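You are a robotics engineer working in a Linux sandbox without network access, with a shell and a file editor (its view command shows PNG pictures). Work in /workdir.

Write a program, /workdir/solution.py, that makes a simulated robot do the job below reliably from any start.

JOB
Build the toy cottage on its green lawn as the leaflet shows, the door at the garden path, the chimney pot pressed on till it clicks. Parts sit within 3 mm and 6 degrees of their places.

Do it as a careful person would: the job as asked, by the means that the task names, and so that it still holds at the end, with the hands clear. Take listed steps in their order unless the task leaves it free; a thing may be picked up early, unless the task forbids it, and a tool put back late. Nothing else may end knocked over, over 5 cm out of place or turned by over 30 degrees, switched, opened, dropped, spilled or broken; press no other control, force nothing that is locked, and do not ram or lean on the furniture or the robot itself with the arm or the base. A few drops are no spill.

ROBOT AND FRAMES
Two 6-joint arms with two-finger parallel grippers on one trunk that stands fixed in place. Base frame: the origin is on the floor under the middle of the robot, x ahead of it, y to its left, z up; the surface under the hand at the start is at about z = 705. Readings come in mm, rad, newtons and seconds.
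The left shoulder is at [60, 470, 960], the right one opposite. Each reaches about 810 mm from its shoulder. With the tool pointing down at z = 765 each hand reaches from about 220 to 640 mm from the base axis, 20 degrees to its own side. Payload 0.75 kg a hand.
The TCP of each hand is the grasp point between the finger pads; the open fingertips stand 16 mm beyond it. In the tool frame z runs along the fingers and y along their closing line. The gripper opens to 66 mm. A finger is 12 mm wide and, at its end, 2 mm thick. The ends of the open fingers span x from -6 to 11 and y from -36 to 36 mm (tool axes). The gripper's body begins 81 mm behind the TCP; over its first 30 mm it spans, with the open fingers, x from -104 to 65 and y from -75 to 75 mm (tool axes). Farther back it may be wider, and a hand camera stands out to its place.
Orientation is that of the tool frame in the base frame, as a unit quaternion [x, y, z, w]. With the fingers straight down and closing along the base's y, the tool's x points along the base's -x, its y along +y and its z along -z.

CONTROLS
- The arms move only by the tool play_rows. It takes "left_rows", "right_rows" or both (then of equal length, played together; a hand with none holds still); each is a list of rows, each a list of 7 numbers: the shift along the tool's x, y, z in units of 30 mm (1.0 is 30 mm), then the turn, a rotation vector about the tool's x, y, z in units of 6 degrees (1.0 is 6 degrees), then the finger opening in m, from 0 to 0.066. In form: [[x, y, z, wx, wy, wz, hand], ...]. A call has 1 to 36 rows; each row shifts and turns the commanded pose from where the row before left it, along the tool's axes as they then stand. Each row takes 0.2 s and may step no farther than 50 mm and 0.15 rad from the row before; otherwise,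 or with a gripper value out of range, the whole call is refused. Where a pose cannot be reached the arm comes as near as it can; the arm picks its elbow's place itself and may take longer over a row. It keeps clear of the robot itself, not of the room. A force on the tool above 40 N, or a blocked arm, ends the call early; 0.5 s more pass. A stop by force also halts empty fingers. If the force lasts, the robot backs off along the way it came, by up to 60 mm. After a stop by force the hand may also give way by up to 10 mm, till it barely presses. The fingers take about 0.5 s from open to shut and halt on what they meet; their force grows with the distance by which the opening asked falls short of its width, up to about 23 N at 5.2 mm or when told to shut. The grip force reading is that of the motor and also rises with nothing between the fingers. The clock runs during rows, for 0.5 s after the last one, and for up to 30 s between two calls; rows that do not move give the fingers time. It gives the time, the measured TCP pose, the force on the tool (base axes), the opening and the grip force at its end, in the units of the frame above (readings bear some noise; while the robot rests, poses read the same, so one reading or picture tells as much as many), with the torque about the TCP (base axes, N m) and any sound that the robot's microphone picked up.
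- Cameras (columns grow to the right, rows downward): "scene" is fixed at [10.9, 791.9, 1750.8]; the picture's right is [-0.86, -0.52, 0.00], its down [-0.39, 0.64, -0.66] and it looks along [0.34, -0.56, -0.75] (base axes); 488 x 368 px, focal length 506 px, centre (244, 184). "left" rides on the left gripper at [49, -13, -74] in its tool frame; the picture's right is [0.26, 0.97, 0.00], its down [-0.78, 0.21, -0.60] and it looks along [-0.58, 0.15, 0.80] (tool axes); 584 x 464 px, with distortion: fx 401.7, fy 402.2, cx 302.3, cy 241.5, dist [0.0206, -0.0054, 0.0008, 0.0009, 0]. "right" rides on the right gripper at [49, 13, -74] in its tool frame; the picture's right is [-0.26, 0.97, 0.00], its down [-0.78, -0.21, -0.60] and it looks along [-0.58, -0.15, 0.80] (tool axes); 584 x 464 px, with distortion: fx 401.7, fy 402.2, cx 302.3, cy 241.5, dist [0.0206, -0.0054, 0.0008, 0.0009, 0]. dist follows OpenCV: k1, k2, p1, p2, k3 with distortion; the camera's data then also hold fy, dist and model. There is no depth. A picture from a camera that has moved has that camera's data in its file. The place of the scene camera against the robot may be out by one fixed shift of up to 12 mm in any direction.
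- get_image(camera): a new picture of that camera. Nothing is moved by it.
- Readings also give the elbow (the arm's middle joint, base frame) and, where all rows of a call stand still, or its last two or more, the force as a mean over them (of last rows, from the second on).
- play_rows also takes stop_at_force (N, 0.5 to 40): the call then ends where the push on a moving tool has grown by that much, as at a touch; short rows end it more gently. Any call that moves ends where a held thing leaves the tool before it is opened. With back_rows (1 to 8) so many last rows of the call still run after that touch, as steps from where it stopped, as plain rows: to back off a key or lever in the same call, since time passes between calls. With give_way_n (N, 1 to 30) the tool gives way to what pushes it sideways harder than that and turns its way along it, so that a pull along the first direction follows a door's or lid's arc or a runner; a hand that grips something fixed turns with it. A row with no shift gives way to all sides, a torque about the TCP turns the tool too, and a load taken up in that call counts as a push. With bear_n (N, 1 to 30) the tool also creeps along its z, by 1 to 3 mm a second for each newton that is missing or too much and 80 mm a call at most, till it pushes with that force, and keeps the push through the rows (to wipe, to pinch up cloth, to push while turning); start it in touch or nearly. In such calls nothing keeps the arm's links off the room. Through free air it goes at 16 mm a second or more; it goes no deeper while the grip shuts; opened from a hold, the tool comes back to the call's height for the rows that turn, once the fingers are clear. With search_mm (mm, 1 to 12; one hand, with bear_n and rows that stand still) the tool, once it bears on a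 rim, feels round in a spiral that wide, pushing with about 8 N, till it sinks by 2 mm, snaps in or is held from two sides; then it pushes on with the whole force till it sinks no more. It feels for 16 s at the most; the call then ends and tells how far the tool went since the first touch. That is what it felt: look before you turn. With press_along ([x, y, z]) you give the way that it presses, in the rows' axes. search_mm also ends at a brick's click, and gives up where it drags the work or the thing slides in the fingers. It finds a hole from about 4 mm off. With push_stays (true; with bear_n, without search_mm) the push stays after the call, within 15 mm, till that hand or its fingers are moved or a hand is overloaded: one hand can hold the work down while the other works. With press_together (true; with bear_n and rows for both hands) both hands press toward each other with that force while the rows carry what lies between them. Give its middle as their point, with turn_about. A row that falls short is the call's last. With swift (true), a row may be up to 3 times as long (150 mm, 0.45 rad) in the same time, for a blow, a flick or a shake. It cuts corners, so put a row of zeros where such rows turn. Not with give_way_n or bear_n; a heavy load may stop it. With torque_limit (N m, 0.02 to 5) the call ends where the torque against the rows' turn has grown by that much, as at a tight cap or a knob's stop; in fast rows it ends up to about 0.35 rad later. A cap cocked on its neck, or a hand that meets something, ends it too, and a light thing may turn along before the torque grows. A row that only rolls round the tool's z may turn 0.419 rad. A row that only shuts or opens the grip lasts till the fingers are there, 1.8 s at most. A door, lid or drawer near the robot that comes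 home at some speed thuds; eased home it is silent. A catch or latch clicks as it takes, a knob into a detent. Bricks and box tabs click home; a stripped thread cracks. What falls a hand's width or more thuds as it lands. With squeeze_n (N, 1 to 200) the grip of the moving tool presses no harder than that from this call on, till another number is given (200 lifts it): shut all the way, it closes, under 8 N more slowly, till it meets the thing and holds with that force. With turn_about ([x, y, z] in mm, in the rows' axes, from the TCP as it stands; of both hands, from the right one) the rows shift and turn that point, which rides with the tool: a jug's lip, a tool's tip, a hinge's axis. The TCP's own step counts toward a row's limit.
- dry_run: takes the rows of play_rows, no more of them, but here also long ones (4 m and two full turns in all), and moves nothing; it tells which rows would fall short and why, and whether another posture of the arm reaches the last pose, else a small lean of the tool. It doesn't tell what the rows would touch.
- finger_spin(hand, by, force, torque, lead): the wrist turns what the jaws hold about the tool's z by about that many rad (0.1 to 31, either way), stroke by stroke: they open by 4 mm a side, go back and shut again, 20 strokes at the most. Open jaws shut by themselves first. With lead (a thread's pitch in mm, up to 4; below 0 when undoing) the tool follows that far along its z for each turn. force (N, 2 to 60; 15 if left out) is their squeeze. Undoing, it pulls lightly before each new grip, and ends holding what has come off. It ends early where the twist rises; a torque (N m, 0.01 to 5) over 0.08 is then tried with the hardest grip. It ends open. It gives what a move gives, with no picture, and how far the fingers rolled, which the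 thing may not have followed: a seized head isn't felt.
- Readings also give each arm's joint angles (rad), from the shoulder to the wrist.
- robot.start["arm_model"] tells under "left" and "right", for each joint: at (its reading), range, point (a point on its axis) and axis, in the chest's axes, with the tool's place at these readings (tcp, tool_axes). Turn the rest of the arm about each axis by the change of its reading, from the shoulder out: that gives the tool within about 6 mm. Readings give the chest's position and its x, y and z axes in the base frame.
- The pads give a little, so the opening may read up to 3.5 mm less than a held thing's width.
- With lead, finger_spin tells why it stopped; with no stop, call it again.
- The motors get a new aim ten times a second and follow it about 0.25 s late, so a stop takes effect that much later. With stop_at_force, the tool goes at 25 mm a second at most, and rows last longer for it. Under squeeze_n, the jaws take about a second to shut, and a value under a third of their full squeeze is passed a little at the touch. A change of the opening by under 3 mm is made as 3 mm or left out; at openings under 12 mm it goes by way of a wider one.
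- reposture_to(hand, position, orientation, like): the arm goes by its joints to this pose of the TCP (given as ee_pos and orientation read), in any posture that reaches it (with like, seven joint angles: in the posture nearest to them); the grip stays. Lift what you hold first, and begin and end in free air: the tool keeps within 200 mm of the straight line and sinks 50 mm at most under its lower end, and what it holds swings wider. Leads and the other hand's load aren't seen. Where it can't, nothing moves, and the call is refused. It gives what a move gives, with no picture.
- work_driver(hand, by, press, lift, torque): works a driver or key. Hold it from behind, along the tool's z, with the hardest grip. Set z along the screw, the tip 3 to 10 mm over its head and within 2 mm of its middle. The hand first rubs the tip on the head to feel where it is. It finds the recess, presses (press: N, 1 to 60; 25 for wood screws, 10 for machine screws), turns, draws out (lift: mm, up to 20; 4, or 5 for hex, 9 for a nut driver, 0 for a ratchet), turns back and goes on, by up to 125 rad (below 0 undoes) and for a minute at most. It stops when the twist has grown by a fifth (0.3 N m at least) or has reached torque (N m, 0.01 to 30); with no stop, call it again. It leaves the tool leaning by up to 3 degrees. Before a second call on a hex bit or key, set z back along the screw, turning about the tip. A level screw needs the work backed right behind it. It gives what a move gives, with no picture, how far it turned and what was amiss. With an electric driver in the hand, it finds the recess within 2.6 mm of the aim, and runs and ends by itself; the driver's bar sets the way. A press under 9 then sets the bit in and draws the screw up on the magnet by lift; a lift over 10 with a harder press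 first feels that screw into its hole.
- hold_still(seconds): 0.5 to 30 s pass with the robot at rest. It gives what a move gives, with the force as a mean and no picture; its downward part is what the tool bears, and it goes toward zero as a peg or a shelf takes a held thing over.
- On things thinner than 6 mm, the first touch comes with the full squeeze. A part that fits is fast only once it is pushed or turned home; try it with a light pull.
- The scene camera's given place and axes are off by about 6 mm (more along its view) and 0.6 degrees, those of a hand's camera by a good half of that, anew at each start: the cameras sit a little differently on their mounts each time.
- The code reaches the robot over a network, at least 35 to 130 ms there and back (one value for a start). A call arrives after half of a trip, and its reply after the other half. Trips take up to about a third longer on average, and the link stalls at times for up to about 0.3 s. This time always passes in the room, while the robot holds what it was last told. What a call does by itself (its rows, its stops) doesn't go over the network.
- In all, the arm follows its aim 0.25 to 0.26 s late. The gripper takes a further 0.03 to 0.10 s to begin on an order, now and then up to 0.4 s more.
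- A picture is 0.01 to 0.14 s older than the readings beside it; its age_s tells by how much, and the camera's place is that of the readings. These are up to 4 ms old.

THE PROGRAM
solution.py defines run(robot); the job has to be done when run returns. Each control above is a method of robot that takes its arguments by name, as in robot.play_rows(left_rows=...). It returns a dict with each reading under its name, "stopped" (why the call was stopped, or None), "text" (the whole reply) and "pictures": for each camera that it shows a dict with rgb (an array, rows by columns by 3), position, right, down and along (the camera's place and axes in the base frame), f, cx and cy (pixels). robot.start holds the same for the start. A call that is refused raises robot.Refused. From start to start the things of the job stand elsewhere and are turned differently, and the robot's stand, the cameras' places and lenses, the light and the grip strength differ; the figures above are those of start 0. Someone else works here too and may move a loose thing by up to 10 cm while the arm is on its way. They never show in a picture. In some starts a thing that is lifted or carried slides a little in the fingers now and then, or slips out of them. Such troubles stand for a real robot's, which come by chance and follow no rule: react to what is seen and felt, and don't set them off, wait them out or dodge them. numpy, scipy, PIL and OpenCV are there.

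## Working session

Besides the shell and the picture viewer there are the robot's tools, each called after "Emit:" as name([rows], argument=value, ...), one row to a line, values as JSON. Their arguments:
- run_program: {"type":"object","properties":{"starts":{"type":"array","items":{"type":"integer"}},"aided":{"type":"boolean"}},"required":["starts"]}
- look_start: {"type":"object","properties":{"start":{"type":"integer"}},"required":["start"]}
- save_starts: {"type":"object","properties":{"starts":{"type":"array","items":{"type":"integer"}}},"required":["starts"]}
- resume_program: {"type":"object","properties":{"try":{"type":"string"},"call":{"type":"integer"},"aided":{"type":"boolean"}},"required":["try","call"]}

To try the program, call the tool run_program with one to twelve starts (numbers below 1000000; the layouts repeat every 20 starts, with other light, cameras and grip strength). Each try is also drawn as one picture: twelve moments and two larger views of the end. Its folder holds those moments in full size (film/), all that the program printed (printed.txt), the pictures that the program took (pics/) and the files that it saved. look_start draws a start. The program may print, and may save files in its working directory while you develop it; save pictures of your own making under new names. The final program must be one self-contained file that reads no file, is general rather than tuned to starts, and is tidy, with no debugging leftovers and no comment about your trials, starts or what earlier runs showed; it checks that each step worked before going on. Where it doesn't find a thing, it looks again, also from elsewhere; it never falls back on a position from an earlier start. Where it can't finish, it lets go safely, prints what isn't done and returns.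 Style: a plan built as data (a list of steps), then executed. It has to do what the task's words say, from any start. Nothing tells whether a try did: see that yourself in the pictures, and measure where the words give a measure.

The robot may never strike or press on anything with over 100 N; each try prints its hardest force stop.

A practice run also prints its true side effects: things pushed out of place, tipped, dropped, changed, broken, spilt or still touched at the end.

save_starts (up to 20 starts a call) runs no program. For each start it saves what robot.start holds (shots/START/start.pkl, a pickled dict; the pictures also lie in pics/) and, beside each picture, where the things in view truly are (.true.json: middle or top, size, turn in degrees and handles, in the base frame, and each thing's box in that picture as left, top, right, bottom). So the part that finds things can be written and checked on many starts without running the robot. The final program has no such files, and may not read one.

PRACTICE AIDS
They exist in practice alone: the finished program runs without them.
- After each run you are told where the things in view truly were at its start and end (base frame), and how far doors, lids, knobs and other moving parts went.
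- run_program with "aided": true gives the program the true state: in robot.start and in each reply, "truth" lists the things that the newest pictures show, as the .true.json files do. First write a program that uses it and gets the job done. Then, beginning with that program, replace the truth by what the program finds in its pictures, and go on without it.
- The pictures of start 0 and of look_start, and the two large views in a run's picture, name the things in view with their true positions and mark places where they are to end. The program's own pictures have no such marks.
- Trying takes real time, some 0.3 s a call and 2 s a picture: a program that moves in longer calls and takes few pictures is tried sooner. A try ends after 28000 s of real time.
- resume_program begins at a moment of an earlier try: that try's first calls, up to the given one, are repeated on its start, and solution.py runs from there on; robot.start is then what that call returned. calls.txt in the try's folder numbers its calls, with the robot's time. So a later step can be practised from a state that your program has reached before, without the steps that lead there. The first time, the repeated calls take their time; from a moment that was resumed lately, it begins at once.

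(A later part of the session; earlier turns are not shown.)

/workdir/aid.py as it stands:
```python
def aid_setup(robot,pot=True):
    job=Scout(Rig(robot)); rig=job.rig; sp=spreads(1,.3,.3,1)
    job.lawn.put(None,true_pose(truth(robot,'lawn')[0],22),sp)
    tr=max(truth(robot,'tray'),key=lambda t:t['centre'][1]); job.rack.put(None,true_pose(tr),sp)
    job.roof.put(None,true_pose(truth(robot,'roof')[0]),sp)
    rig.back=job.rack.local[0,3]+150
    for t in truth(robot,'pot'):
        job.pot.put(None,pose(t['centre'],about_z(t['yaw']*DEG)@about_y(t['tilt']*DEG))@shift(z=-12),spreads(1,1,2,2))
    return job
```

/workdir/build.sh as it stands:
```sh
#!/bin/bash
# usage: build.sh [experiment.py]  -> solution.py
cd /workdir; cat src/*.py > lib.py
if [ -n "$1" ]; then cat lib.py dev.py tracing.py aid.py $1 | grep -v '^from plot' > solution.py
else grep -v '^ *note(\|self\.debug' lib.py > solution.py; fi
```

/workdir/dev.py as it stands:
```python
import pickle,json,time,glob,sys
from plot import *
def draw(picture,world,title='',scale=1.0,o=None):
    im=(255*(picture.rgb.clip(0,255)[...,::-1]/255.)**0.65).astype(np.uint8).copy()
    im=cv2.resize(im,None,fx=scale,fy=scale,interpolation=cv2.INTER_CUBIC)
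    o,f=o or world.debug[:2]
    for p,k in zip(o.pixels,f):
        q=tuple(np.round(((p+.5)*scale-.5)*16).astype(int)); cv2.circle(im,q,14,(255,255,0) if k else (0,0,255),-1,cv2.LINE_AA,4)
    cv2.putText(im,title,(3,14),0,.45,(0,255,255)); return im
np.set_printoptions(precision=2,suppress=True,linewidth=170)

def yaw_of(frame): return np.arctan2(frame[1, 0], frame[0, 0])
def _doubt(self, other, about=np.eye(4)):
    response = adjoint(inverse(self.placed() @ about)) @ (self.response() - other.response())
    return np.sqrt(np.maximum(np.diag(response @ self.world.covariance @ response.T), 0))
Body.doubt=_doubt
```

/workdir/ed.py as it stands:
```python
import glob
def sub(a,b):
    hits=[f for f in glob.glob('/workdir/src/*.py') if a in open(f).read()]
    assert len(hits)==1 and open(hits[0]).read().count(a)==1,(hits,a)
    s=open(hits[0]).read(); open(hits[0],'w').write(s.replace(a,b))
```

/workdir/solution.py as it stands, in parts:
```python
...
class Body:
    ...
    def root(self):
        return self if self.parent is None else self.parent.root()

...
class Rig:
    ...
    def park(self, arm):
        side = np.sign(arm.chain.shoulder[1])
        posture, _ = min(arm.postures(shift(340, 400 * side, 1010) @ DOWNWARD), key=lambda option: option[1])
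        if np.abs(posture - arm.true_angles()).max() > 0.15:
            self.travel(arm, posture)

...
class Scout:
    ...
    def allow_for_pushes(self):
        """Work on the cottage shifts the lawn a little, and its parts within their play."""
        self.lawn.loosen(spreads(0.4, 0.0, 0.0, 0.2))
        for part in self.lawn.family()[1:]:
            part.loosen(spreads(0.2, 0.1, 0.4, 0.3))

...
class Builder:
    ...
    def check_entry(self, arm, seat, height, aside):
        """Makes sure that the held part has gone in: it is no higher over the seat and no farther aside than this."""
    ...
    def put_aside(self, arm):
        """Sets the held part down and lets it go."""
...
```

```bash
cd /workdir && mkdir -p old/src_g && cp src/* old/src_g/ && python3 - <<'E'
from ed import sub
sub("self.check_entry(arm, seat, entry - 3.5, 4)","self.check_entry(arm, seat, entry - 4.7, 4)")
sub('''        self.scout.allow_for_pushes()
        if isinstance(trouble, Lost) and trouble.thing.root() not in self.rig.arms:
''','''        if isinstance(trouble, NoWay):
            self.park_both()
        self.scout.allow_for_pushes()
        if isinstance(trouble, Lost) and trouble.thing.root() not in self.rig.arms:
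''')
sub('''                    self.put_aside(arm)
        for arm in self.rig.arms:
            with suppress(Trouble):
                self.rig.park(arm)
''','''                    self.put_aside(arm)
        self.park_both()

    def park_both(self):
        """Takes both hands to their sides. Each gets a second turn, in case the other one was in its way."""
        for arm in 2 * self.rig.arms:
            with suppress(Trouble):
                self.rig.park(arm)
''')
E
./build.sh && awk 'length>120' solution.py; grep -n "note(\|debug" solution.py; python3 -m py_compile solution.py && wc -l solution.py; sed -n 1,420p solution.py
```

```text
2002 solution.py
"""Builds the toy cottage with two soft arms, steered by their hand cameras.

One filter holds the poses of all parts and the calibration of both arms; each picture is matched,
edge by edge, against solid models of the parts. One hand works while the other one watches.
Lengths are in mm; a pose is a 4 x 4 matrix; a twist is a shift followed by a rotation vector.
"""
import itertools
from collections import namedtuple
from contextlib import contextmanager, suppress

import cv2
import numpy as np
from scipy.spatial import ConvexHull
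from scipy.spatial.transform import Rotation

UP = np.array([0.0, 0.0, 1.0])
DOWNWARD = np.diag([-1.0, 1.0, -1.0, 1.0])
DEG = np.pi / 180
TABLE = 705.0


class Trouble(Exception):
    """A step did not work."""


class NoWay(Trouble):
    """An arm can't get to where it should."""


# ---------------------------------------------------------------- poses

def turn(vector):
    return cv2.Rodrigues(np.asarray(vector, float))[0]


def turn_vector(matrix):
    return Rotation.from_matrix(matrix).as_rotvec()


def pose(place=(0, 0, 0), rotation=None):
    result = np.eye(4)
    result[:3, 3] = place
    if rotation is not None:
        result[:3, :3] = rotation
    return result


def shift(x=0.0, y=0.0, z=0.0):
    return pose((x, y, z))


def spin(x=0.0, y=0.0, z=0.0):
    return pose(rotation=turn((x, y, z)))


def about_y(angle):
    return np.array([[np.cos(angle), 0, np.sin(angle)], [0, 1, 0], [-np.sin(angle), 0, np.cos(angle)]])


def about_z(angle):
    return np.array([[np.cos(angle), -np.sin(angle), 0], [np.sin(angle), np.cos(angle), 0], [0, 0, 1]])


def inverse(frame):
    return pose(-frame[:3, :3].T @ frame[:3, 3], frame[:3, :3].T)


def apply(frame, points):
    return np.asarray(points, float) @ frame[:3, :3].T + frame[:3, 3]


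def from_twist(twist):
    return pose(twist[:3], turn(twist[3:]))


def to_twist(frame):
    return np.r_[frame[:3, 3], turn_vector(frame[:3, :3])]


def adjoint(frame):
    """Maps a twist in the frame's own axes to one in its parent's."""
    result = np.zeros((6, 6))
    result[:3, :3] = result[3:, 3:] = frame[:3, :3]
    result[:3, 3:] = np.cross(frame[:3, 3], frame[:3, :3].T).T
    return result


def blend(first, second, share):
    step = turn_vector(second[:3, :3] @ first[:3, :3].T)
    return pose(first[:3, 3] + share * (second[:3, 3] - first[:3, 3]), turn(share * step) @ first[:3, :3])


def gap(first, second):
    """The distance and the angle between two poses."""
    twist = to_twist(inverse(first) @ second)
    return np.linalg.norm(twist[:3]), np.linalg.norm(twist[3:])


def unit(vector):
    return vector / np.maximum(np.linalg.norm(vector, axis=-1, keepdims=True), 1e-12)


# ---------------------------------------------------------------- shapes

class Solid:
    """A convex piece of one colour. Its outline is matched in pictures if it has a weight."""

    def __init__(self, points, colour, weight=1.0):
        self.points = np.asarray(points, float)
        self.colour, self.weight = colour, weight
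        hull = ConvexHull(self.points)
        _, first, face = np.unique(np.round(hull.equations, 4) + 0.0, axis=0, return_index=True,
                                   return_inverse=True)
        self.planes = hull.equations[first]
        self.edges = [(*self.points[np.delete(hull.simplices[i], k)], hull.equations[i, :3], hull.equations[j, :3])
                      for i in range(len(face)) for k, j in enumerate(hull.neighbors[i])
                      if i < j and face[i] != face[j]]


class Shape:
    """Solids that move as one."""

    def __init__(self, solids):
        self.solids = solids
        self.planes = np.vstack([s.planes for s in solids])
        self.starts = np.cumsum([0] + [len(s.planes) for s in solids[:-1]])
        self.colours = np.array([COLOURS.index(s.colour) for s in solids])
        self.weights = np.array([s.weight for s in solids])
        self.middles = np.array([s.points.mean(0) for s in solids])
        self.edges = np.array([e for s in solids for e in s.edges])
        self.owners = np.repeat(np.arange(len(solids)), [len(s.edges) for s in solids])
        self.points = np.vstack([s.points for s in solids])
        self.low, self.high = self.points.min(0), self.points.max(0)
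        self.middle = (self.low + self.high) / 2
        self.radius = np.linalg.norm(self.points - self.middle, axis=1).max()
        beads = np.vstack([np.linspace(a, b, int(np.linalg.norm(b - a) / 4) + 2) for a, b in self.edges[:, :2]])
        self.beads = beads[np.unique(np.round(beads / 7), axis=0, return_index=True)[1]]

    def distances(self, points):
        """About how far each point lies outside the shape."""
        return np.maximum.reduceat(self.planes[:, :3] @ points.T + self.planes[:, 3:], self.starts).min(0)

    def distance(self, other, placed, enough):
        """About how far another shape, placed so in this one's frame, is from it. It tells no more than enough."""
        least = enough
        if np.linalg.norm(apply(placed, other.middle) - self.middle) < self.radius + other.radius + enough:
            for one, beads in ((self, apply(placed, other.beads)), (other, apply(inverse(placed), self.beads))):
                beads = beads[((beads > one.low - enough) & (beads < one.high + enough)).all(1)]
                least = min(least, one.distances(beads).min()) if len(beads) else least
        return least

    def cast(self, origin, rays):
        """How far each unit ray goes before it meets the shape, and the colour that it meets."""
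        far, colour = np.full(len(rays), np.inf), np.zeros(len(rays), int)
        to_middle = self.middle - origin
        near = np.flatnonzero(to_middle @ to_middle - np.maximum(rays @ to_middle, 0) ** 2 < self.radius ** 2)
        if len(near):
            slope = self.planes[:, :3] @ rays[near].T + 1e-12
            reach = -(self.planes[:, :3] @ origin + self.planes[:, 3])[:, None] / slope
            enter = np.maximum.reduceat(np.where(slope < 0, reach, -np.inf), self.starts)
            leave = np.minimum.reduceat(np.where(slope > 0, reach, np.inf), self.starts)
            enter[(enter > leave) | (enter < 1)] = np.inf
            far[near], colour[near] = enter.min(0), self.colours[enter.argmin(0)]
        return far, colour

    def outline(self, eye, angle):
        """Points on the solids' outlines, about that angle apart as seen from the eye.

        Gives the points, the outward normals of their planes of sight, their colours and weights.
        """
        first, last, one, other = self.edges.transpose(1, 0, 2)
        sight = first - eye
        keep = ((sight * one).sum(1) * (sight * other).sum(1) < 0) & (self.weights[self.owners] > 0)
        first, last, owners = first[keep], last[keep], self.owners[keep]
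        normals = unit(np.cross(first - eye, last - first))
        normals *= -np.sign(((self.middles[owners] - eye) * normals).sum(1))[:, None]
        span = np.linalg.norm(unit(first - eye) - unit(last - eye), axis=1) / angle
        counts = np.maximum(np.round(span), 1).astype(int)
        edge = np.repeat(np.arange(len(counts)), counts)
        share = (np.arange(len(edge)) - np.repeat(np.cumsum(counts) - counts, counts) + 0.5) / counts[edge]
        points = first[edge] + share[:, None] * (last - first)[edge]
        weights = self.weights[owners] * np.minimum(span / counts, 1)
        return points, normals[edge], self.colours[owners][edge], weights[edge]


def box(xs, ys, zs):
    return np.array(list(itertools.product(xs, ys, zs)), float)


def disc(radius, heights, x=0.0, y=0.0, sides=24):
    angles = np.arange(sides) * 2 * np.pi / sides
    radius = radius * 2 / (1 + np.cos(np.pi / sides))
    return np.array([(x + radius * np.cos(a), y + radius * np.sin(a), z) for a in angles for z in heights])


def rounded(half_x, half_y, radius, heights):
    return np.vstack([disc(radius, heights, x * (half_x - radius), y * (half_y - radius), 20)
                      for x, y in CORNERS])


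CORNERS = ((1, 1), (-1, 1), (-1, -1), (1, -1))


# ---------------------------------------------------------------- colours

# For each colour: its means of log(R/G), log(B/G) and log(brightness / that of the wood around),
# and their spreads.
COLOUR_MODEL = {
    "wood": [((0.10, -0.50, -0.05), (0.07, 0.09, 0.30)), ((0.20, -0.45, 0.0), (0.07, 0.09, 0.25)),
             ((0.24, -0.62, -0.6), (0.08, 0.12, 0.30))],
    "green": [((-0.50, -0.85, -0.2), (0.13, 0.15, 0.35)), ((-0.55, -1.1, -1.0), (0.16, 0.25, 0.5)),
              ((-0.35, -0.6, 0.0), (0.08, 0.15, 0.3))],
    "brown": [((0.45, -0.55, -0.75), (0.11, 0.15, 0.35)), ((0.35, -0.32, -0.35), (0.08, 0.10, 0.25)),
              ((0.5, -0.6, -1.4), (0.16, 0.2, 0.4)), ((0.27, -0.55, -0.8), (0.09, 0.15, 0.35))],
    "white": [((0.02, -0.13, 0.2), (0.07, 0.10, 0.25)), ((0.10, -0.22, -0.15), (0.07, 0.08, 0.2)),
              ((0.0, -0.2, -0.7), (0.12, 0.14, 0.45))],
    "black": [((0.0, -0.12, -1.1), (0.08, 0.14, 0.45)), ((0.2, -0.2, -1.3), (0.16, 0.14, 0.4)),
              ((0.03, -0.25, -1.1), (0.08, 0.14, 0.4))],
    "blue": [((-0.65, 0.42, -0.5), (0.25, 0.15, 0.4)), ((-0.25, 0.2, -0.4), (0.15, 0.12, 0.4))],
    "yellow": [((0.2, -1.3, 0.0), (0.08, 0.28, 0.35)), ((0.17, -0.8, 0.0), (0.06, 0.25, 0.4))],
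    "red": [((1.0, -0.18, -0.45), (0.2, 0.13, 0.35)), ((0.5, -0.05, 0.1), (0.17, 0.08, 0.3))],
    "orange": [((0.55, -1.1, -0.1), (0.11, 0.25, 0.4)), ((0.42, -0.6, 0.0), (0.1, 0.25, 0.35)),
               ((0.65, -1.0, -1.0), (0.16, 0.35, 0.5))],
    "other": [((0.0, -0.4, -0.4), (1.2, 1.2, 1.5))],
}
COLOURS = list(COLOUR_MODEL)
COLOUR_LOW, COLOUR_HIGH, COLOUR_BINS = np.array([-1.4, -2.2, -2.4]), np.array([1.6, 1.0, 1.2]), (100, 80, 24)


def colour_table():
    """The chance of each colour, over a grid of colour features."""
    grid = np.stack(np.meshgrid(*[low + (np.arange(n) + 0.5) * (high - low) / n for low, high, n
                                  in zip(COLOUR_LOW, COLOUR_HIGH, COLOUR_BINS)], indexing="ij"), -1)
    table = np.stack([np.mean([(1 + (((grid - mean) / spread) ** 2).sum(-1) / 8) ** -5.5 / np.prod(spread)
                               for mean, spread in modes], 0) for modes in COLOUR_MODEL.values()], -1)
    return (table / table.sum(-1, keepdims=True)).reshape(-1, len(COLOURS)).astype(np.float32)


COLOUR_TABLE = colour_table()


def colour_features(rgb):
    logs = np.log(np.maximum(rgb, 0) + 3)
    return np.stack([logs[..., 0] - logs[..., 1], logs[..., 2] - logs[..., 1],
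                     np.log(np.maximum(rgb, 0) @ np.float32([0.4, 0.45, 0.15]) + 3)], -1)


class Picture:
    """An undistorted picture with the means to read colours and edges from it."""

    def __init__(self, data):
        self.rgb = np.asarray(data["rgb"], np.float32)
        self.focal = np.array([data["f"], data.get("fy", data["f"])])
        self.centre = np.array([data["cx"], data["cy"]])
        self.size = np.array(self.rgb.shape[1::-1])
        if "dist" in data:
            lens = np.array([[self.focal[0], 0, self.centre[0]], [0, self.focal[1], self.centre[1]], [0, 0, 1]])
            maps = cv2.initUndistortRectifyMap(lens, np.asarray(data["dist"], float), None, lens,
                                               tuple(map(int, self.size)), cv2.CV_32FC1)
            self.rgb = cv2.remap(self.rgb, *maps, cv2.INTER_CUBIC, borderMode=cv2.BORDER_REPLICATE)
        axes = np.column_stack([data["right"], data["down"], data["along"]])
        self.given = pose(data["position"], Rotation.from_matrix(axes).as_matrix())
        self.smooth = cv2.GaussianBlur(self.rgb, (0, 0), 1.2)
        self.tint = np.array([0.0, 0.0, 4.6])

    def wood_tint(self):
        """How the features of the table's wood differ from their usual values, if the picture shows enough of it."""
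        features = colour_features(self.smooth[::6, ::6])
        rays = self.rays(6 * np.indices(features.shape[:2])[::-1].transpose(1, 2, 0)) @ self.given[:3, :3].T
        ground = self.given[:3, 3] + rays * (TABLE - self.given[2, 3]) / np.minimum(rays[..., 2:], -1e-3)
        wood = features[(np.abs(ground[..., :2] - (480, 0)) < (220, 560)).all(-1)
                        & (np.abs(features[..., :2] - (0.13, -0.525)) < (0.23, 0.325)).all(-1)]
        if len(wood) < 400:
            return None
        return np.median(wood[wood[:, 2] > np.percentile(wood[:, 2], 90) - 0.7], 0) - (0.12, -0.43, -0.05)

    def cells(self, rgb):
        """The rows of the colour table for these RGB values."""
        cell = (colour_features(rgb) - self.tint - COLOUR_LOW) / (COLOUR_HIGH - COLOUR_LOW) * COLOUR_BINS
        return np.ravel_multi_index(tuple(np.moveaxis(cell.astype(int), -1, 0)), COLOUR_BINS, mode="clip")

    def chances(self):
        return COLOUR_TABLE[self.cells(self.smooth)]

    def project(self, points):
        return points[..., :2] / np.maximum(points[..., 2:], 1e-3) * self.focal + self.centre

    def rays(self, pixels):
        flat = (np.asarray(pixels, float) - self.centre) / self.focal
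        return unit(np.concatenate([flat, np.ones_like(flat[..., :1])], -1))

    def holds(self, pixels, margin=6):
        return ((pixels > margin) & (pixels < self.size - 1 - margin)).all(-1)

    def find_edges(self, pixels, normals, inner, outer, reach, keep=3):
        """For each outline point, the offsets along its normal of the edges that suit it best, and how well."""
        steps = np.arange(-reach - 4, reach + 5)
        lines = pixels[:, None] + steps[:, None] * normals[:, None]
        along = normals[:, None, ::-1] * (1, -1)
        profile = np.mean([cv2.remap(self.rgb, (lines + k * along).astype(np.float32), None, cv2.INTER_LINEAR,
                                     borderMode=cv2.BORDER_REPLICATE) for k in (-2, -1, 0, 1, 2)], 0)
        calm = cv2.GaussianBlur(profile, (5, 1), 0.8)
        slope = np.linalg.norm(calm[:, 2:] - calm[:, :-2], axis=2)
        before, here, after = slope[:, 2:-4], slope[:, 3:-3], slope[:, 4:-2]
        offsets = steps[4:-4] + np.clip((before - after) / (2 * (before - 2 * here + after) - 1e-6), -0.5, 0.5)
        cells = self.cells(cv2.blur(profile, (3, 1)))
        inside, outside = cells[:, 1:-7], cells[:, 7:-1]
        own = COLOUR_TABLE[inside, inner[:, None]] - COLOUR_TABLE[outside, inner[:, None]]
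        behind = COLOUR_TABLE[outside, outer[:, None]] - COLOUR_TABLE[inside, outer[:, None]]
        suits = np.clip(own, 0, 1) ** 0.5 * (0.7 + 0.3 * np.clip(behind, -1, 1))
        contrast = here / (calm[:, 4:-4].mean(2) + 15)
        peaks = (here >= before) & (here > after) & self.holds(lines[:, 4:-4], 4)
        suits *= np.clip(contrast / 0.12 - 0.3, 0, 1) * peaks
        best = np.argsort(-suits, axis=1)[:, :keep]
        return np.take_along_axis(offsets, best, 1), np.take_along_axis(suits, best, 1)


# ---------------------------------------------------------------- what is known of the room

Outline = namedtuple("Outline", "pixels normals inner outer weights blur per_twist owners")
Match = namedtuple("Match", "share count")


def spreads(across, upward, tilt, yaw):
    """The uncertainty of a pose, from mm and degrees."""
    return np.array([across, across, upward, tilt * DEG, tilt * DEG, yaw * DEG])


class Body:
    """A rigid thing whose pose on its parent is known with some uncertainty."""

    def __init__(self, world, name, parent, local, spread, shape=None):
        self.world, self.name, self.parent, self.local, self.shape = world, name, parent, local, shape
        self.slot = world.add(self, spread)

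    def root(self):
        return self if self.parent is None else self.parent.root()

    def placed(self):
        return self.local if self.parent is None else self.parent.placed() @ self.local

    def response(self):
        """The twist of the body, in the base frame, for each unit of error in the world's state."""
        result = np.zeros((6, len(self.world.covariance))) if self.parent is None else self.parent.response()
        result[:, self.slot] += adjoint(self.placed())
        return result

    def correct(self, error):
        self.local = self.local @ from_twist(error)

    def loosen(self, spread, about=np.eye(4)):
        """Allows for the body having moved by about that much, in the given frame on it."""
        moved = adjoint(about) * spread
        self.world.covariance[self.slot, self.slot] += moved @ moved.T

    def put(self, parent, local, spread, about=np.eye(4)):
        """Replaces what is known of the body."""
        self.parent, self.local = parent, local
        self.world.covariance[self.slot] = 0
        self.world.covariance[:, self.slot] = 0
        self.loosen(spread, about)

    def hang_on(self, parent):
        """Lets the body ride on another one from now on, where it is."""
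        placed = self.placed()
        change = np.eye(len(self.world.covariance))
        change[self.slot] = adjoint(inverse(placed)) @ (self.response() - (parent.response() if parent else 0))
        self.world.covariance = change @ self.world.covariance @ change.T
        self.parent, self.local = parent, inverse(parent.placed()) @ placed if parent else placed

    def tie(self, other, about, target, spread):
        """Takes in that a frame on the body lies at the target, a pose that rides on the other body."""
        back = inverse(self.placed() @ about)
        response = self.response() - (other.response() if other else 0)
        self.world.measure(adjoint(back) @ response, to_twist(back @ target), spread)


class World:
    """A Kalman filter over all bodies, corrected by the outlines that pictures show."""

    POINT_SPACING = 5.0
    POINTS_ALIKE = 8.0

    def __init__(self):
        self.bodies = []
        self.covariance = np.zeros((0, 0))
        self.random = np.random.default_rng(0)

    def add(self, body, spread):
        size = len(self.covariance)
        slot = slice(size, size + len(spread))
        self.covariance = np.pad(self.covariance, (0, len(spread)))
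        self.covariance[slot, slot] = np.diag(np.square(spread))
        self.bodies.append(body)
        return slot

    def snapshot(self):
        return [(body.parent, body.local) for body in self.bodies], self.covariance.copy()

    def restore(self, snapshot):
        for body, (parent, local) in zip(self.bodies, snapshot[0]):
            body.parent, body.local = parent, local
        self.covariance = snapshot[1].copy()

    def correct(self, error):
        for body in self.bodies:
            body.correct(error[body.slot])

    def measure(self, response, residual, spread):
        """Takes in a linear measurement of the state's error."""
        cross = self.covariance @ response.T
        gain = cross @ np.linalg.inv(response @ cross + np.diag(np.square(spread)))
        self.correct(gain @ residual)
        self.covariance = self.covariance - gain @ cross.T

    def cast(self, origin, rays, without=()):
        far, colour = np.full(len(rays), np.inf), np.zeros(len(rays), int)
        for body in self.bodies:
            if body.shape and body not in without:
                back = inverse(body.placed())
```

Emit:
run_program(starts=[301,302,303,305,306,307,310,314,316,318], aided=false)

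```text
start 301: the program ran to its end; ended at 485 s after 466 calls; force stops 0; side effects: none; picture: runs/041_start301/film.png
truly, at the start (base frame, mm): cottage lawn middle [355.0, 84.0, 716.0], turned -83.0 degrees; grooved corner post middle [253.0, 271.0, 760.0], turned -93.0 degrees; grooved corner post middle [305.0, 268.0, 760.0], turned -93.0 degrees; grooved corner post middle [357.0, 266.0, 760.0], turned -93.0 degrees; grooved corner post middle [409.0, 263.0, 760.0], turned -93.0 degrees; cottage blue window panel middle [365.0, 406.0, 748.0], turned -93.0 degrees; cottage short side panel middle [257.0, 411.0, 748.0], turned -93.0 degrees; cottage short side panel middle [419.0, 403.0, 748.0], turned -93.0 degrees; cottage yellow door panel middle [311.0, 408.0, 748.0], turned -93.0 degrees; cottage roof middle [305.0, -269.0, 752.0], turned 138.0 degrees; chimney pot middle [347.0, -426.0, 714.0], turned 89.0 degrees; wooden play tray middle [336.0, 362.0, 716.0], turned -93.0 degrees; wooden play tray middle [314.0, -242.0, 712.0], turned -88.0 degrees; blue stacking ring middle [535.0, -170.0, 714.0], turned -90.0 degrees; green stacking ring middle [615.0, -115.0, 714.0], turned -90.0 degrees; leaflet middle [655.0, 186.0, 838.0], turned -87.0 degrees
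truly, at the end (base frame, mm): cottage lawn middle [355.0, 84.0, 716.0], turned -83.0 degrees; grooved corner post middle [322.0, 25.0, 761.0], turned -83.0 degrees; grooved corner post middle [309.0, 134.0, 760.0], turned -83.0 degrees; cottage yellow door panel middle [315.0, 80.0, 764.0], turned -83.0 degrees; cottage roof middle [355.0, 84.0, 843.0], turned 97.0 degrees; chimney pot middle [355.0, 84.0, 888.0], turned -125.0 degrees; wooden play tray middle [336.0, 362.0, 716.0], turned -93.0 degrees; wooden play tray middle [314.0, -242.0, 712.0], turned -88.0 degrees; green hexagon block middle [558.0, -399.0, 724.0], turned -39.0 degrees; blue cylinder block middle [558.0, -293.0, 724.0], turned -73.0 degrees; yellow triangle block middle [585.0, -343.0, 724.0], turned -56.0 degrees; glockenspiel mallet middle [462.0, -570.0, 713.0], turned -90.0 degrees; toy glockenspiel middle [550.0, -570.0, 718.0], turned -90.0 degrees; red cube block middle [580.0, -240.0, 721.0], turned -90.0 degrees; blue stacking ring middle [535.0, -170.0, 714.0], turned -90.0 degrees; shape sorter lid middle [713.0, -315.0, 794.0], turned to -0.0 degrees (shut 0.0, open 115.0)
truly, parts that move: shape sorter lid turns from 0 (shut) to 115 (open) degrees: -0 at the start, -0 to -0 on the way, -0 at the end
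The cottage is built.

start 302: the program ran to its end; ended at 510 s after 475 calls; force stops 0; side effects: none; picture: runs/041_start302/film.png
truly, at the start (base frame, mm): cottage lawn middle [418.0, 55.0, 716.0], turned -87.0 degrees; grooved corner post middle [306.0, 228.0, 760.0], turned -90.0 degrees; grooved corner post middle [358.0, 228.0, 760.0], turned -90.0 degrees; grooved corner post middle [410.0, 228.0, 760.0], turned -90.0 degrees; grooved corner post middle [462.0, 228.0, 760.0], turned -90.0 degrees; cottage blue window panel middle [411.0, 368.0, 748.0], turned -90.0 degrees; cottage short side panel middle [303.0, 368.0, 748.0], turned -90.0 degrees; cottage short side panel middle [465.0, 368.0, 748.0], turned -90.0 degrees; cottage yellow door panel middle [357.0, 368.0, 748.0], turned -90.0 degrees; cottage roof middle [419.0, -165.0, 752.0], turned -176.0 degrees; chimney pot middle [372.0, -451.0, 714.0], turned 171.0 degrees; wooden play tray middle [379.0, -239.0, 712.0], turned -87.0 degrees; wooden play tray middle [384.0, 323.0, 716.0], turned -90.0 degrees; leaflet middle [649.0, 187.0, 838.0], turned -95.0 degrees; blue stacking ring middle [585.0, -170.0, 714.0], turned -90.0 degrees; green stacking ring middle [665.0, -115.0, 714.0], turned -90.0 degrees
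truly, at the end (base frame, mm): cottage lawn middle [418.0, 55.0, 716.0], turned -87.0 degrees; grooved corner post middle [381.0, -2.0, 761.0], turned -86.0 degrees; grooved corner post middle [375.0, 108.0, 761.0], turned -87.0 degrees; cottage yellow door panel middle [378.0, 53.0, 764.0], turned -87.0 degrees; cottage roof middle [418.0, 55.0, 843.0], turned -87.0 degrees; chimney pot middle [418.0, 55.0, 888.0], turned -86.0 degrees; wooden play tray middle [384.0, 323.0, 716.0], turned -90.0 degrees; wooden play tray middle [379.0, -239.0, 712.0], turned -87.0 degrees; green hexagon block middle [608.0, -399.0, 724.0], turned -39.0 degrees; glockenspiel mallet middle [512.0, -570.0, 713.0], turned -90.0 degrees; blue cylinder block middle [608.0, -293.0, 724.0], turned -73.0 degrees; yellow triangle block middle [635.0, -343.0, 724.0], turned -56.0 degrees; toy glockenspiel middle [600.0, -570.0, 718.0], turned -90.0 degrees; red cube block middle [630.0, -240.0, 721.0], turned -90.0 degrees; leaflet middle [649.0, 187.0, 838.0], turned -95.0 degrees; blue stacking ring middle [585.0, -170.0, 714.0], turned -90.0 degrees
The cottage is built.

start 303: the program ran to its end; ended at 519 s after 484 calls; force stops 0; side effects: none; picture: runs/041_start303/film.png
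truly, at the start (base frame, mm): cottage lawn middle [401.0, 100.0, 716.0], turned -112.0 degrees; grooved corner post middle [351.0, 310.0, 760.0], turned -93.0 degrees; grooved corner post middle [403.0, 307.0, 760.0], turned -93.0 degrees; grooved corner post middle [455.0, 305.0, 760.0], turned -93.0 degrees; grooved corner post middle [507.0, 302.0, 760.0], turned -93.0 degrees; cottage blue window panel middle [463.0, 444.0, 748.0], turned -93.0 degrees; cottage short side panel middle [355.0, 450.0, 748.0], turned -93.0 degrees; cottage short side panel middle [517.0, 442.0, 748.0], turned -93.0 degrees; cottage yellow door panel middle [409.0, 447.0, 748.0], turned -93.0 degrees; cottage roof middle [463.0, -226.0, 752.0], turned -109.0 degrees; chimney pot middle [331.0, -260.0, 720.0], turned -129.0 degrees; wooden play tray middle [433.0, 401.0, 716.0], turned -93.0 degrees; wooden play tray middle [423.0, -208.0, 712.0], turned -92.0 degrees; left birch drawer middle [431.0, 94.0, 591.0], slid to 0.0 (shut 0.0, open 304.0); top grey drawer middle [424.0, 536.0, 567.0], slid to 0.0 (shut 0.0, open 296.0); blue stacking ring middle [635.0, -120.0, 714.0], turned -90.0 degrees
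truly, at the end (base frame, mm): cottage lawn middle [401.0, 100.0, 716.0], turned -112.0 degrees; cottage roof middle [400.0, 101.0, 843.0], turned 68.0 degrees; chimney pot middle [400.0, 101.0, 888.0], turned -103.0 degrees; wooden play tray middle [432.0, 401.0, 716.0], turned -93.0 degrees; wooden play tray middle [423.0, -208.0, 712.0], turned -92.0 degrees; glockenspiel mallet middle [562.0, -520.0, 713.0], turned -90.0 degrees; green hexagon block middle [658.0, -349.0, 724.0], turned -39.0 degrees; middle birch drawer middle [431.0, -328.0, 591.0], slid to 0.0 (shut 0.0, open 304.0); leaflet middle [689.0, 240.0, 838.0], turned -90.0 degrees; toy glockenspiel middle [650.0, -520.0, 718.0], turned -90.0 degrees
truly, parts that move: left birch drawer slides from 0 (shut) to 304 (open) mm: 0 at the start, 0 to 0 on the way, 0 at the end; top grey drawer slides from 0 (shut) to 296 (open) mm: 0 at the start, 0 to 0 on the way, 0 at the end; middle birch drawer slides from 0 (shut) to 304 (open) mm: 0 at the start, 0 to 0 on the way, 0 at the end
The cottage is built.

start 305: the program ran to its end; ended at 498 s after 459 calls; force stops 0; side effects: none; picture: runs/041_start305/film.png
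truly, at the start (base frame, mm): cottage lawn middle [352.0, 27.0, 716.0], turned 75.0 degrees; grooved corner post middle [251.0, 263.0, 760.0], turned -94.0 degrees; grooved corner post middle [302.0, 259.0, 760.0], turned -94.0 degrees; grooved corner post middle [354.0, 256.0, 760.0], turned -94.0 degrees; grooved corner post middle [406.0, 253.0, 760.0], turned -94.0 degrees; cottage blue window panel middle [365.0, 396.0, 748.0], turned -94.0 degrees; cottage short side panel middle [257.0, 403.0, 748.0], turned -94.0 degrees; cottage short side panel middle [418.0, 392.0, 748.0], turned -94.0 degrees; cottage yellow door panel middle [311.0, 399.0, 748.0], turned -94.0 degrees; cottage roof middle [396.0, -246.0, 752.0], turned 89.0 degrees; chimney pot middle [248.0, -243.0, 720.0], turned 165.0 degrees; wooden play tray middle [335.0, 353.0, 716.0], turned -94.0 degrees; wooden play tray middle [343.0, -258.0, 712.0], turned -91.0 degrees; blue stacking ring middle [535.0, -170.0, 714.0], turned -90.0 degrees; green stacking ring middle [615.0, -115.0, 714.0], turned -90.0 degrees; leaflet middle [654.0, 187.0, 838.0], turned -100.0 degrees
truly, at the end (base frame, mm): cottage lawn middle [352.0, 27.0, 716.0], turned 75.0 degrees; grooved corner post middle [300.0, -17.0, 761.0], turned -104.0 degrees; grooved corner post middle [328.0, 90.0, 761.0], turned -104.0 degrees; cottage blue window panel middle [314.0, 36.0, 764.0], turned -105.0 degrees; cottage roof middle [353.0, 26.0, 843.0], turned 76.0 degrees; chimney pot middle [353.0, 26.0, 888.0], turned -56.0 degrees; wooden play tray middle [335.0, 353.0, 716.0], turned -94.0 degrees; wooden play tray middle [343.0, -258.0, 712.0], turned -91.0 degrees; green hexagon block middle [558.0, -399.0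, 724.0], turned -39.0 degrees; blue cylinder block middle [558.0, -293.0, 724.0], turned -73.0 degrees; yellow triangle block middle [585.0, -343.0, 724.0], turned -56.0 degrees; glockenspiel mallet middle [462.0, -570.0, 713.0], turned -90.0 degrees; toy glockenspiel middle [550.0, -570.0, 718.0], turned -90.0 degrees; red cube block middle [580.0, -240.0, 721.0], turned -90.0 degrees; blue stacking ring middle [535.0, -170.0, 714.0], turned -90.0 degrees; leaflet middle [654.0, 187.0, 838.0], turned -100.0 degrees
The cottage is built.

start 306: the program ran to its end; ended at 562 s after 497 calls; force stops 0; side effects: none; picture: runs/041_start306/film.png
truly, at the start (base frame, mm): cottage lawn middle [421.0, 34.0, 716.0], turned -32.0 degrees; grooved corner post middle [307.0, 276.0, 760.0], turned -94.0 degrees; grooved corner post middle [359.0, 273.0, 760.0], turned -94.0 degrees; grooved corner post middle [410.0, 269.0, 760.0], turned -94.0 degrees; grooved corner post middle [462.0, 266.0, 760.0], turned -94.0 degrees; cottage blue window panel middle [421.0, 409.0, 748.0], turned -94.0 degrees; cottage short side panel middle [313.0, 416.0, 748.0], turned -94.0 degrees; cottage short side panel middle [475.0, 405.0, 748.0], turned -94.0 degrees; cottage yellow door panel middle [367.0, 412.0, 748.0], turned -94.0 degrees; cottage roof middle [375.0, -228.0, 752.0], turned -153.0 degrees; chimney pot middle [325.0, -387.0, 720.0], turned 51.0 degrees; wooden play tray middle [391.0, 366.0, 716.0], turned -94.0 degrees; left birch drawer middle [381.0, 44.0, 591.0], slid to 0.0 (shut 0.0, open 304.0); wooden play tray middle [364.0, -270.0, 712.0], turned -89.0 degrees; blue stacking ring middle [585.0, -170.0, 714.0], turned -90.0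 degrees; leaflet middle [675.0, 182.0, 838.0], turned -85.0 degrees
truly, at the end (base frame, mm): cottage lawn middle [421.0, 34.0, 716.0], turned -32.0 degrees; grooved corner post middle [488.0, 38.0, 761.0], turned 147.0 degrees; cottage blue window panel middle [442.0, 68.0, 764.0], turned 147.0 degrees; cottage roof middle [421.0, 33.0, 843.0], turned -33.0 degrees; chimney pot middle [421.0, 33.0, 888.0], turned -139.0 degrees; wooden play tray middle [391.0, 366.0, 716.0], turned -94.0 degrees; wooden play tray middle [364.0, -270.0, 712.0], turned -89.0 degrees; green hexagon block middle [608.0, -399.0, 724.0], turned -39.0 degrees; glockenspiel mallet middle [512.0, -570.0, 713.0], turned -90.0 degrees; blue cylinder block middle [608.0, -293.0, 724.0], turned -73.0 degrees; yellow triangle block middle [635.0, -343.0, 724.0], turned -56.0 degrees; middle birch drawer middle [381.0, -378.0, 591.0], slid to 0.0 (shut 0.0, open 304.0); toy glockenspiel middle [600.0, -570.0, 718.0], turned -90.0 degrees; red cube block middle [630.0, -240.0, 721.0], turned -90.0 degrees; blue stacking ring middle [585.0, -170.0, 714.0], turned -90.0 degrees; top grey drawer middle [374.0, 486.0, 567.0], slid to 0.0 (shut 0.0, open 296.0)
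truly, parts that move: left birch drawer slides from 0 (shut) to 304 (open) mm: 0 at the start, 0 to 0 on the way, 0 at the end; top grey drawer slides from 0 (shut) to 296 (open) mm: 0 at the start, 0 to 0 on the way, 0 at the end; middle birch drawer slides from 0 (shut) to 304 (open) mm: 0 at the start, 0 to 0 on the way, 0 at the end
post: the post has not gone in
The cottage is built.

start 307: the program ran to its end; ended at 483 s after 468 calls; force stops 0; side effects: none; picture: runs/041_start307/film.png
truly, at the start (base frame, mm): cottage lawn middle [441.0, 143.0, 716.0], turned 77.0 degrees; grooved corner post middle [341.0, 379.0, 760.0], turned -100.0 degrees; grooved corner post middle [392.0, 370.0, 760.0], turned -100.0 degrees; grooved corner post middle [443.0, 360.0, 760.0], turned -100.0 degrees; grooved corner post middle [494.0, 351.0, 760.0], turned -100.0 degrees; cottage blue window panel middle [469.0, 498.0, 748.0], turned -100.0 degrees; cottage short side panel middle [363.0, 517.0, 748.0], turned -100.0 degrees; cottage short side panel middle [522.0, 488.0, 748.0], turned -100.0 degrees; cottage yellow door panel middle [416.0, 507.0, 748.0], turned -100.0 degrees; cottage roof middle [418.0, -139.0, 752.0], turned -63.0 degrees; chimney pot middle [444.0, -340.0, 715.0], turned -23.0 degrees; wooden play tray middle [435.0, 458.0, 716.0], turned -100.0 degrees; wooden play tray middle [435.0, -150.0, 712.0], turned -90.0 degrees; left birch drawer middle [431.0, 144.0, 591.0], slid to 0.0 (shut 0.0, open 304.0); blue stacking ring middle [635.0, -70.0, 714.0], turned -90.0 degrees; top grey drawer middle [424.0, 586.0, 567.0], slid to 0.0 (shut 0.0, open 296.0)
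truly, at the end (base frame, mm): cottage lawn middle [441.0, 143.0, 716.0], turned 77.0 degrees; grooved corner post middle [390.0, 99.0, 761.0], turned -103.0 degrees; grooved corner post middle [493.0, 189.0, 761.0], turned -103.0 degrees; grooved corner post middle [415.0, 206.0, 761.0], turned -103.0 degrees; cottage blue window panel middle [402.0, 153.0, 764.0], turned -103.0 degrees; cottage short side panel middle [454.0, 197.0, 764.0], turned 168.0 degrees; cottage roof middle [442.0, 145.0, 843.0], turned -103.0 degrees; chimney pot middle [442.0, 145.0, 888.0], turned -121.0 degrees; wooden play tray middle [433.0, 459.0, 716.0], turned -100.0 degrees; glockenspiel mallet middle [562.0, -470.0, 713.0], turned -90.0 degrees; wooden play tray middle [435.0, -150.0, 712.0], turned -90.0 degrees; toy glockenspiel middle [650.0, -470.0, 718.0], turned -90.0 degrees; middle birch drawer middle [431.0, -278.0, 591.0], slid to 0.0 (shut 0.0, open 304.0)
truly, parts that move: left birch drawer slides from 0 (shut) to 304 (open) mm: 0 at the start, 0 to 0 on the way, 0 at the end; top grey drawer slides from 0 (shut) to 296 (open) mm: 0 at the start, 0 to 0 on the way, 0 at the end; middle birch drawer slides from 0 (shut) to 304 (open) mm: 0 at the start, 0 to 0 on the way, 0 at the end; middle grey drawer slides from 0 (shut) to 296 (open) mm: 0 at the start, 0 to 0 on the way, 0 at the end; shape sorter lid turns from 0 (shut) to 115 (open) degrees: -0 at the start, -0 to -0 on the way, -0 at the end
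The cottage is built.

start 310: the program ran to its end; ended at 548 s after 522 calls; force stops 0; side effects: none; picture: runs/041_start310/film.png
truly, at the start (base frame, mm): cottage lawn middle [439.0, 127.0, 716.0], turned -158.0 degrees; grooved corner post middle [362.0, 322.0, 760.0], turned -89.0 degrees; grooved corner post middle [414.0, 323.0, 760.0], turned -89.0 degrees; grooved corner post middle [466.0, 324.0, 760.0], turned -89.0 degrees; grooved corner post middle [518.0, 325.0, 760.0], turned -89.0 degrees; cottage blue window panel middle [464.0, 464.0, 748.0], turned -89.0 degrees; cottage short side panel middle [356.0, 462.0, 748.0], turned -89.0 degrees; cottage short side panel middle [518.0, 465.0, 748.0], turned -89.0 degrees; cottage yellow door panel middle [410.0, 463.0, 748.0], turned -89.0 degrees; cottage roof middle [452.0, -139.0, 752.0], turned 54.0 degrees; chimney pot middle [442.0, -289.0, 720.0], turned -90.0 degrees; wooden play tray middle [455.0, -166.0, 712.0], turned -90.0 degrees; wooden play tray middle [438.0, 419.0, 716.0], turned -89.0 degrees; left birch drawer middle [431.0, 144.0, 591.0], slid to 0.0 (shut 0.0, open 304.0); blue stacking ring middle [635.0, -70.0, 714.0], turned -90.0 degrees
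truly, at the end (base frame, mm): cottage lawn middle [439.0, 127.0, 716.0], turned -158.0 degrees; grooved corner post middle [404.0, 69.0, 761.0], turned -68.0 degrees; grooved corner post middle [373.0, 143.0, 761.0], turned -158.0 degrees; cottage short side panel middle [388.0, 105.0, 764.0], turned -68.0 degrees; cottage roof middle [439.0, 126.0, 843.0], turned 22.0 degrees; chimney pot middle [439.0, 126.0, 888.0], turned -88.0 degrees; wooden play tray middle [438.0, 419.0, 716.0], turned -89.0 degrees; glockenspiel mallet middle [562.0, -470.0, 713.0], turned -90.0 degrees; wooden play tray middle [455.0, -166.0, 712.0], turned -90.0 degrees; toy glockenspiel middle [650.0, -470.0, 718.0], turned -90.0 degrees; green hexagon block middle [658.0, -299.0, 724.0], turned -39.0 degrees; middle birch drawer middle [431.0, -278.0, 591.0], slid to 0.0 (shut 0.0, open 304.0)
truly, parts that move: left birch drawer slides from 0 (shut) to 304 (open) mm: 0 at the start, 0 to 0 on the way, 0 at the end; top grey drawer slides from 0 (shut) to 296 (open) mm: 0 at the start, 0 to 0 on the way, 0 at the end; middle birch drawer slides from 0 (shut) to 304 (open) mm: 0 at the start, 0 to 0 on the way, 0 at the end
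roof: the right arm was stopped: stopped in row 9 (right hand): the held thing left the tool; the commanded pose is now the measured one
The cottage is built.

start 314: the program ran to its end; ended at 502 s after 474 calls; force stops 0; side effects: none; picture: runs/041_start314/film.png
truly, at the start (base frame, mm): cottage lawn middle [353.0, -23.0, 716.0], turned -79.0 degrees; grooved corner post middle [299.0, 211.0, 760.0], turned -95.0 degrees; grooved corner post middle [351.0, 206.0, 760.0], turned -95.0 degrees; grooved corner post middle [403.0, 201.0, 760.0], turned -95.0 degrees; grooved corner post middle [454.0, 196.0, 760.0], turned -95.0 degrees; cottage blue window panel middle [417.0, 340.0, 748.0], turned -95.0 degrees; cottage short side panel middle [309.0, 350.0, 748.0], turned -95.0 degrees; cottage short side panel middle [471.0, 335.0, 748.0], turned -95.0 degrees; cottage yellow door panel middle [363.0, 345.0, 748.0], turned -95.0 degrees; cottage roof middle [425.0, -302.0, 752.0], turned -2.0 degrees; chimney pot middle [315.0, -350.0, 720.0], turned 99.0 degrees; wooden play tray middle [386.0, 298.0, 716.0], turned -95.0 degrees; leaflet middle [655.0, 121.0, 838.0], turned -92.0 degrees
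truly, at the end (base frame, mm): cottage lawn middle [353.0, -23.0, 716.0], turned -79.0 degrees; grooved corner post middle [403.0, -69.0, 760.0], turned 11.0 degrees; grooved corner post middle [324.0, -84.0, 761.0], turned 11.0 degrees; grooved corner post middle [304.0, 24.0, 761.0], turned -79.0 degrees; grooved corner post middle [382.0, 39.0, 761.0], turned -79.0 degrees; cottage blue window panel middle [392.0, -15.0, 764.0], turned -79.0 degrees; cottage short side panel middle [343.0, 31.0, 764.0], turned -169.0 degrees; cottage yellow door panel middle [314.0, -30.0, 764.0], turned -79.0 degrees; cottage roof middle [354.0, -22.0, 843.0], turned 101.0 degrees; chimney pot middle [354.0, -22.0, 888.0], turned -178.0 degrees; wooden play tray middle [401.0, -301.0, 712.0], turned -89.0 degrees; wooden play tray middle [386.0, 298.0, 716.0], turned -96.0 degrees; green hexagon block middle [608.0, -449.0, 724.0], turned -39.0 degrees; blue cylinder block middle [608.0, -343.0, 724.0], turned -73.0 degrees; yellow triangle block middle [635.0, -393.0, 724.0], turned -56.0 degrees; red cube block middle [630.0, -290.0, 721.0], turned -90.0 degrees
The cottage is built.

start 316: the program ran to its end; ended at 536 s after 494 calls; force stops 0; side effects: none; picture: runs/041_start316/film.png
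truly, at the start (base frame, mm): cottage lawn middle [422.0, 45.0, 716.0], turned -179.0 degrees; grooved corner post middle [290.0, 251.0, 760.0], turned -100.0 degrees; grooved corner post middle [341.0, 242.0, 760.0], turned -100.0 degrees; grooved corner post middle [392.0, 232.0, 760.0], turned -100.0 degrees; grooved corner post middle [443.0, 223.0, 760.0], turned -100.0 degrees; cottage blue window panel middle [418.0, 370.0, 748.0], turned -100.0 degrees; cottage short side panel middle [312.0, 389.0, 748.0], turned -100.0 degrees; cottage short side panel middle [471.0, 360.0, 748.0], turned -100.0 degrees; cottage yellow door panel middle [365.0, 380.0, 748.0], turned -100.0 degrees; cottage roof middle [362.0, -209.0, 752.0], turned -33.0 degrees; chimney pot middle [288.0, -446.0, 714.0], turned -168.0 degrees; wooden play tray middle [384.0, 330.0, 716.0], turned -100.0 degrees; wooden play tray middle [385.0, -250.0, 712.0], turned -90.0 degrees; leaflet middle [701.0, 201.0, 838.0], turned -99.0 degrees
truly, at the end (base frame, mm): cottage lawn middle [422.0, 45.0, 716.0], turned -179.0 degrees; grooved corner post middle [368.0, 3.0, 761.0], turned -89.0 degrees; grooved corner post middle [366.0, 84.0, 761.0], turned -89.0 degrees; cottage short side panel middle [367.0, 44.0, 764.0], turned -89.0 degrees; cottage roof middle [422.0, 46.0, 843.0], turned -179.0 degrees; chimney pot middle [422.0, 46.0, 888.0], turned -84.0 degrees; wooden play tray middle [383.0, 331.0, 716.0], turned -101.0 degrees; wooden play tray middle [385.0, -250.0, 712.0], turned -90.0 degrees; green hexagon block middle [608.0, -399.0, 724.0], turned -39.0 degrees; glockenspiel mallet middle [512.0, -570.0, 713.0], turned -90.0 degrees; blue cylinder block middle [608.0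, -293.0, 724.0], turned -73.0 degrees; yellow triangle block middle [635.0, -343.0, 724.0], turned -56.0 degrees; toy glockenspiel middle [600.0, -570.0, 718.0], turned -90.0 degrees; red cube block middle [630.0, -240.0, 721.0], turned -90.0 degrees; blue stacking ring middle [585.0, -170.0, 714.0], turned -90.0 degrees
truly, parts that move: top grey drawer slides from 0 (shut) to 296 (open) mm: 0 at the start, 0 to 0 on the way, 0 at the end; shape sorter lid turns from 0 (shut) to 115 (open) degrees: -0 at the start, -0 to -0 on the way, -0 at the end
roof: the right arm was stopped: stopped (right hand): the held thing left the tool; the commanded pose is now the measured one
The cottage is built.

start 318: the program ran to its end; ended at 462 s after 447 calls; force stops 0; side effects: none; picture: runs/041_start318/film.png
truly, at the start (base frame, mm): cottage lawn middle [343.0, 46.0, 716.0], turned 103.0 degrees; grooved corner post middle [308.0, 233.0, 760.0], turned -91.0 degrees; grooved corner post middle [360.0, 232.0, 760.0], turned -91.0 degrees; grooved corner post middle [412.0, 231.0, 760.0], turned -91.0 degrees; grooved corner post middle [464.0, 231.0, 760.0], turned -91.0 degrees; cottage blue window panel middle [414.0, 371.0, 748.0], turned -91.0 degrees; cottage short side panel middle [306.0, 373.0, 748.0], turned -91.0 degrees; cottage short side panel middle [468.0, 371.0, 748.0], turned -91.0 degrees; cottage yellow door panel middle [360.0, 372.0, 748.0], turned -91.0 degrees; cottage roof middle [368.0, -201.0, 752.0], turned -18.0 degrees; chimney pot middle [326.0, -352.0, 723.0], turned -93.0 degrees; wooden play tray middle [387.0, 327.0, 716.0], turned -91.0 degrees; leaflet middle [665.0, 199.0, 838.0], turned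 -85.0 degrees; wooden play tray middle [391.0, -256.0, 712.0], turned -93.0 degrees; left birch drawer middle [381.0, 44.0, 591.0], slid to 0.0 (shut 0.0, open 304.0); blue stacking ring middle [585.0, -170.0, 714.0], turned -90.0 degrees
truly, at the end (base frame, mm): cottage lawn middle [343.0, 46.0, 716.0], turned 103.0 degrees; cottage roof middle [344.0, 45.0, 843.0], turned -77.0 degrees; chimney pot middle [344.0, 45.0, 888.0], turned -172.0 degrees; wooden play tray middle [386.0, 327.0, 716.0], turned -91.0 degrees; wooden play tray middle [391.0, -256.0, 712.0], turned -93.0 degrees; green hexagon block middle [608.0, -399.0, 724.0], turned -39.0 degrees; glockenspiel mallet middle [512.0, -570.0, 713.0], turned -90.0 degrees; blue cylinder block middle [608.0, -293.0, 724.0], turned -73.0 degrees; yellow triangle block middle [635.0, -343.0, 724.0], turned -56.0 degrees; middle birch drawer middle [381.0, -378.0, 591.0], slid to 0.0 (shut 0.0, open 304.0); toy glockenspiel middle [600.0, -570.0, 718.0], turned -90.0 degrees; leaflet middle [665.0, 199.0, 838.0], turned -85.0 degrees; red cube block middle [630.0, -240.0, 721.0], turned -90.0 degrees; blue stacking ring middle [585.0, -170.0, 714.0], turned -90.0 degrees; top grey drawer middle [374.0, 486.0, 567.0], slid to 0.0 (shut 0.0, open 296.0)
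truly, parts that move: left birch drawer slides from 0 (shut) to 304 (open) mm: 0 at the start, 0 to 0 on the way, 0 at the end; top grey drawer slides from 0 (shut) to 296 (open) mm: 0 at the start, 0 to 0 on the way, 0 at the end; middle birch drawer slides from 0 (shut) to 304 (open) mm: 0 at the start, 0 to 0 on the way, 0 at the end
The cottage is built.
```

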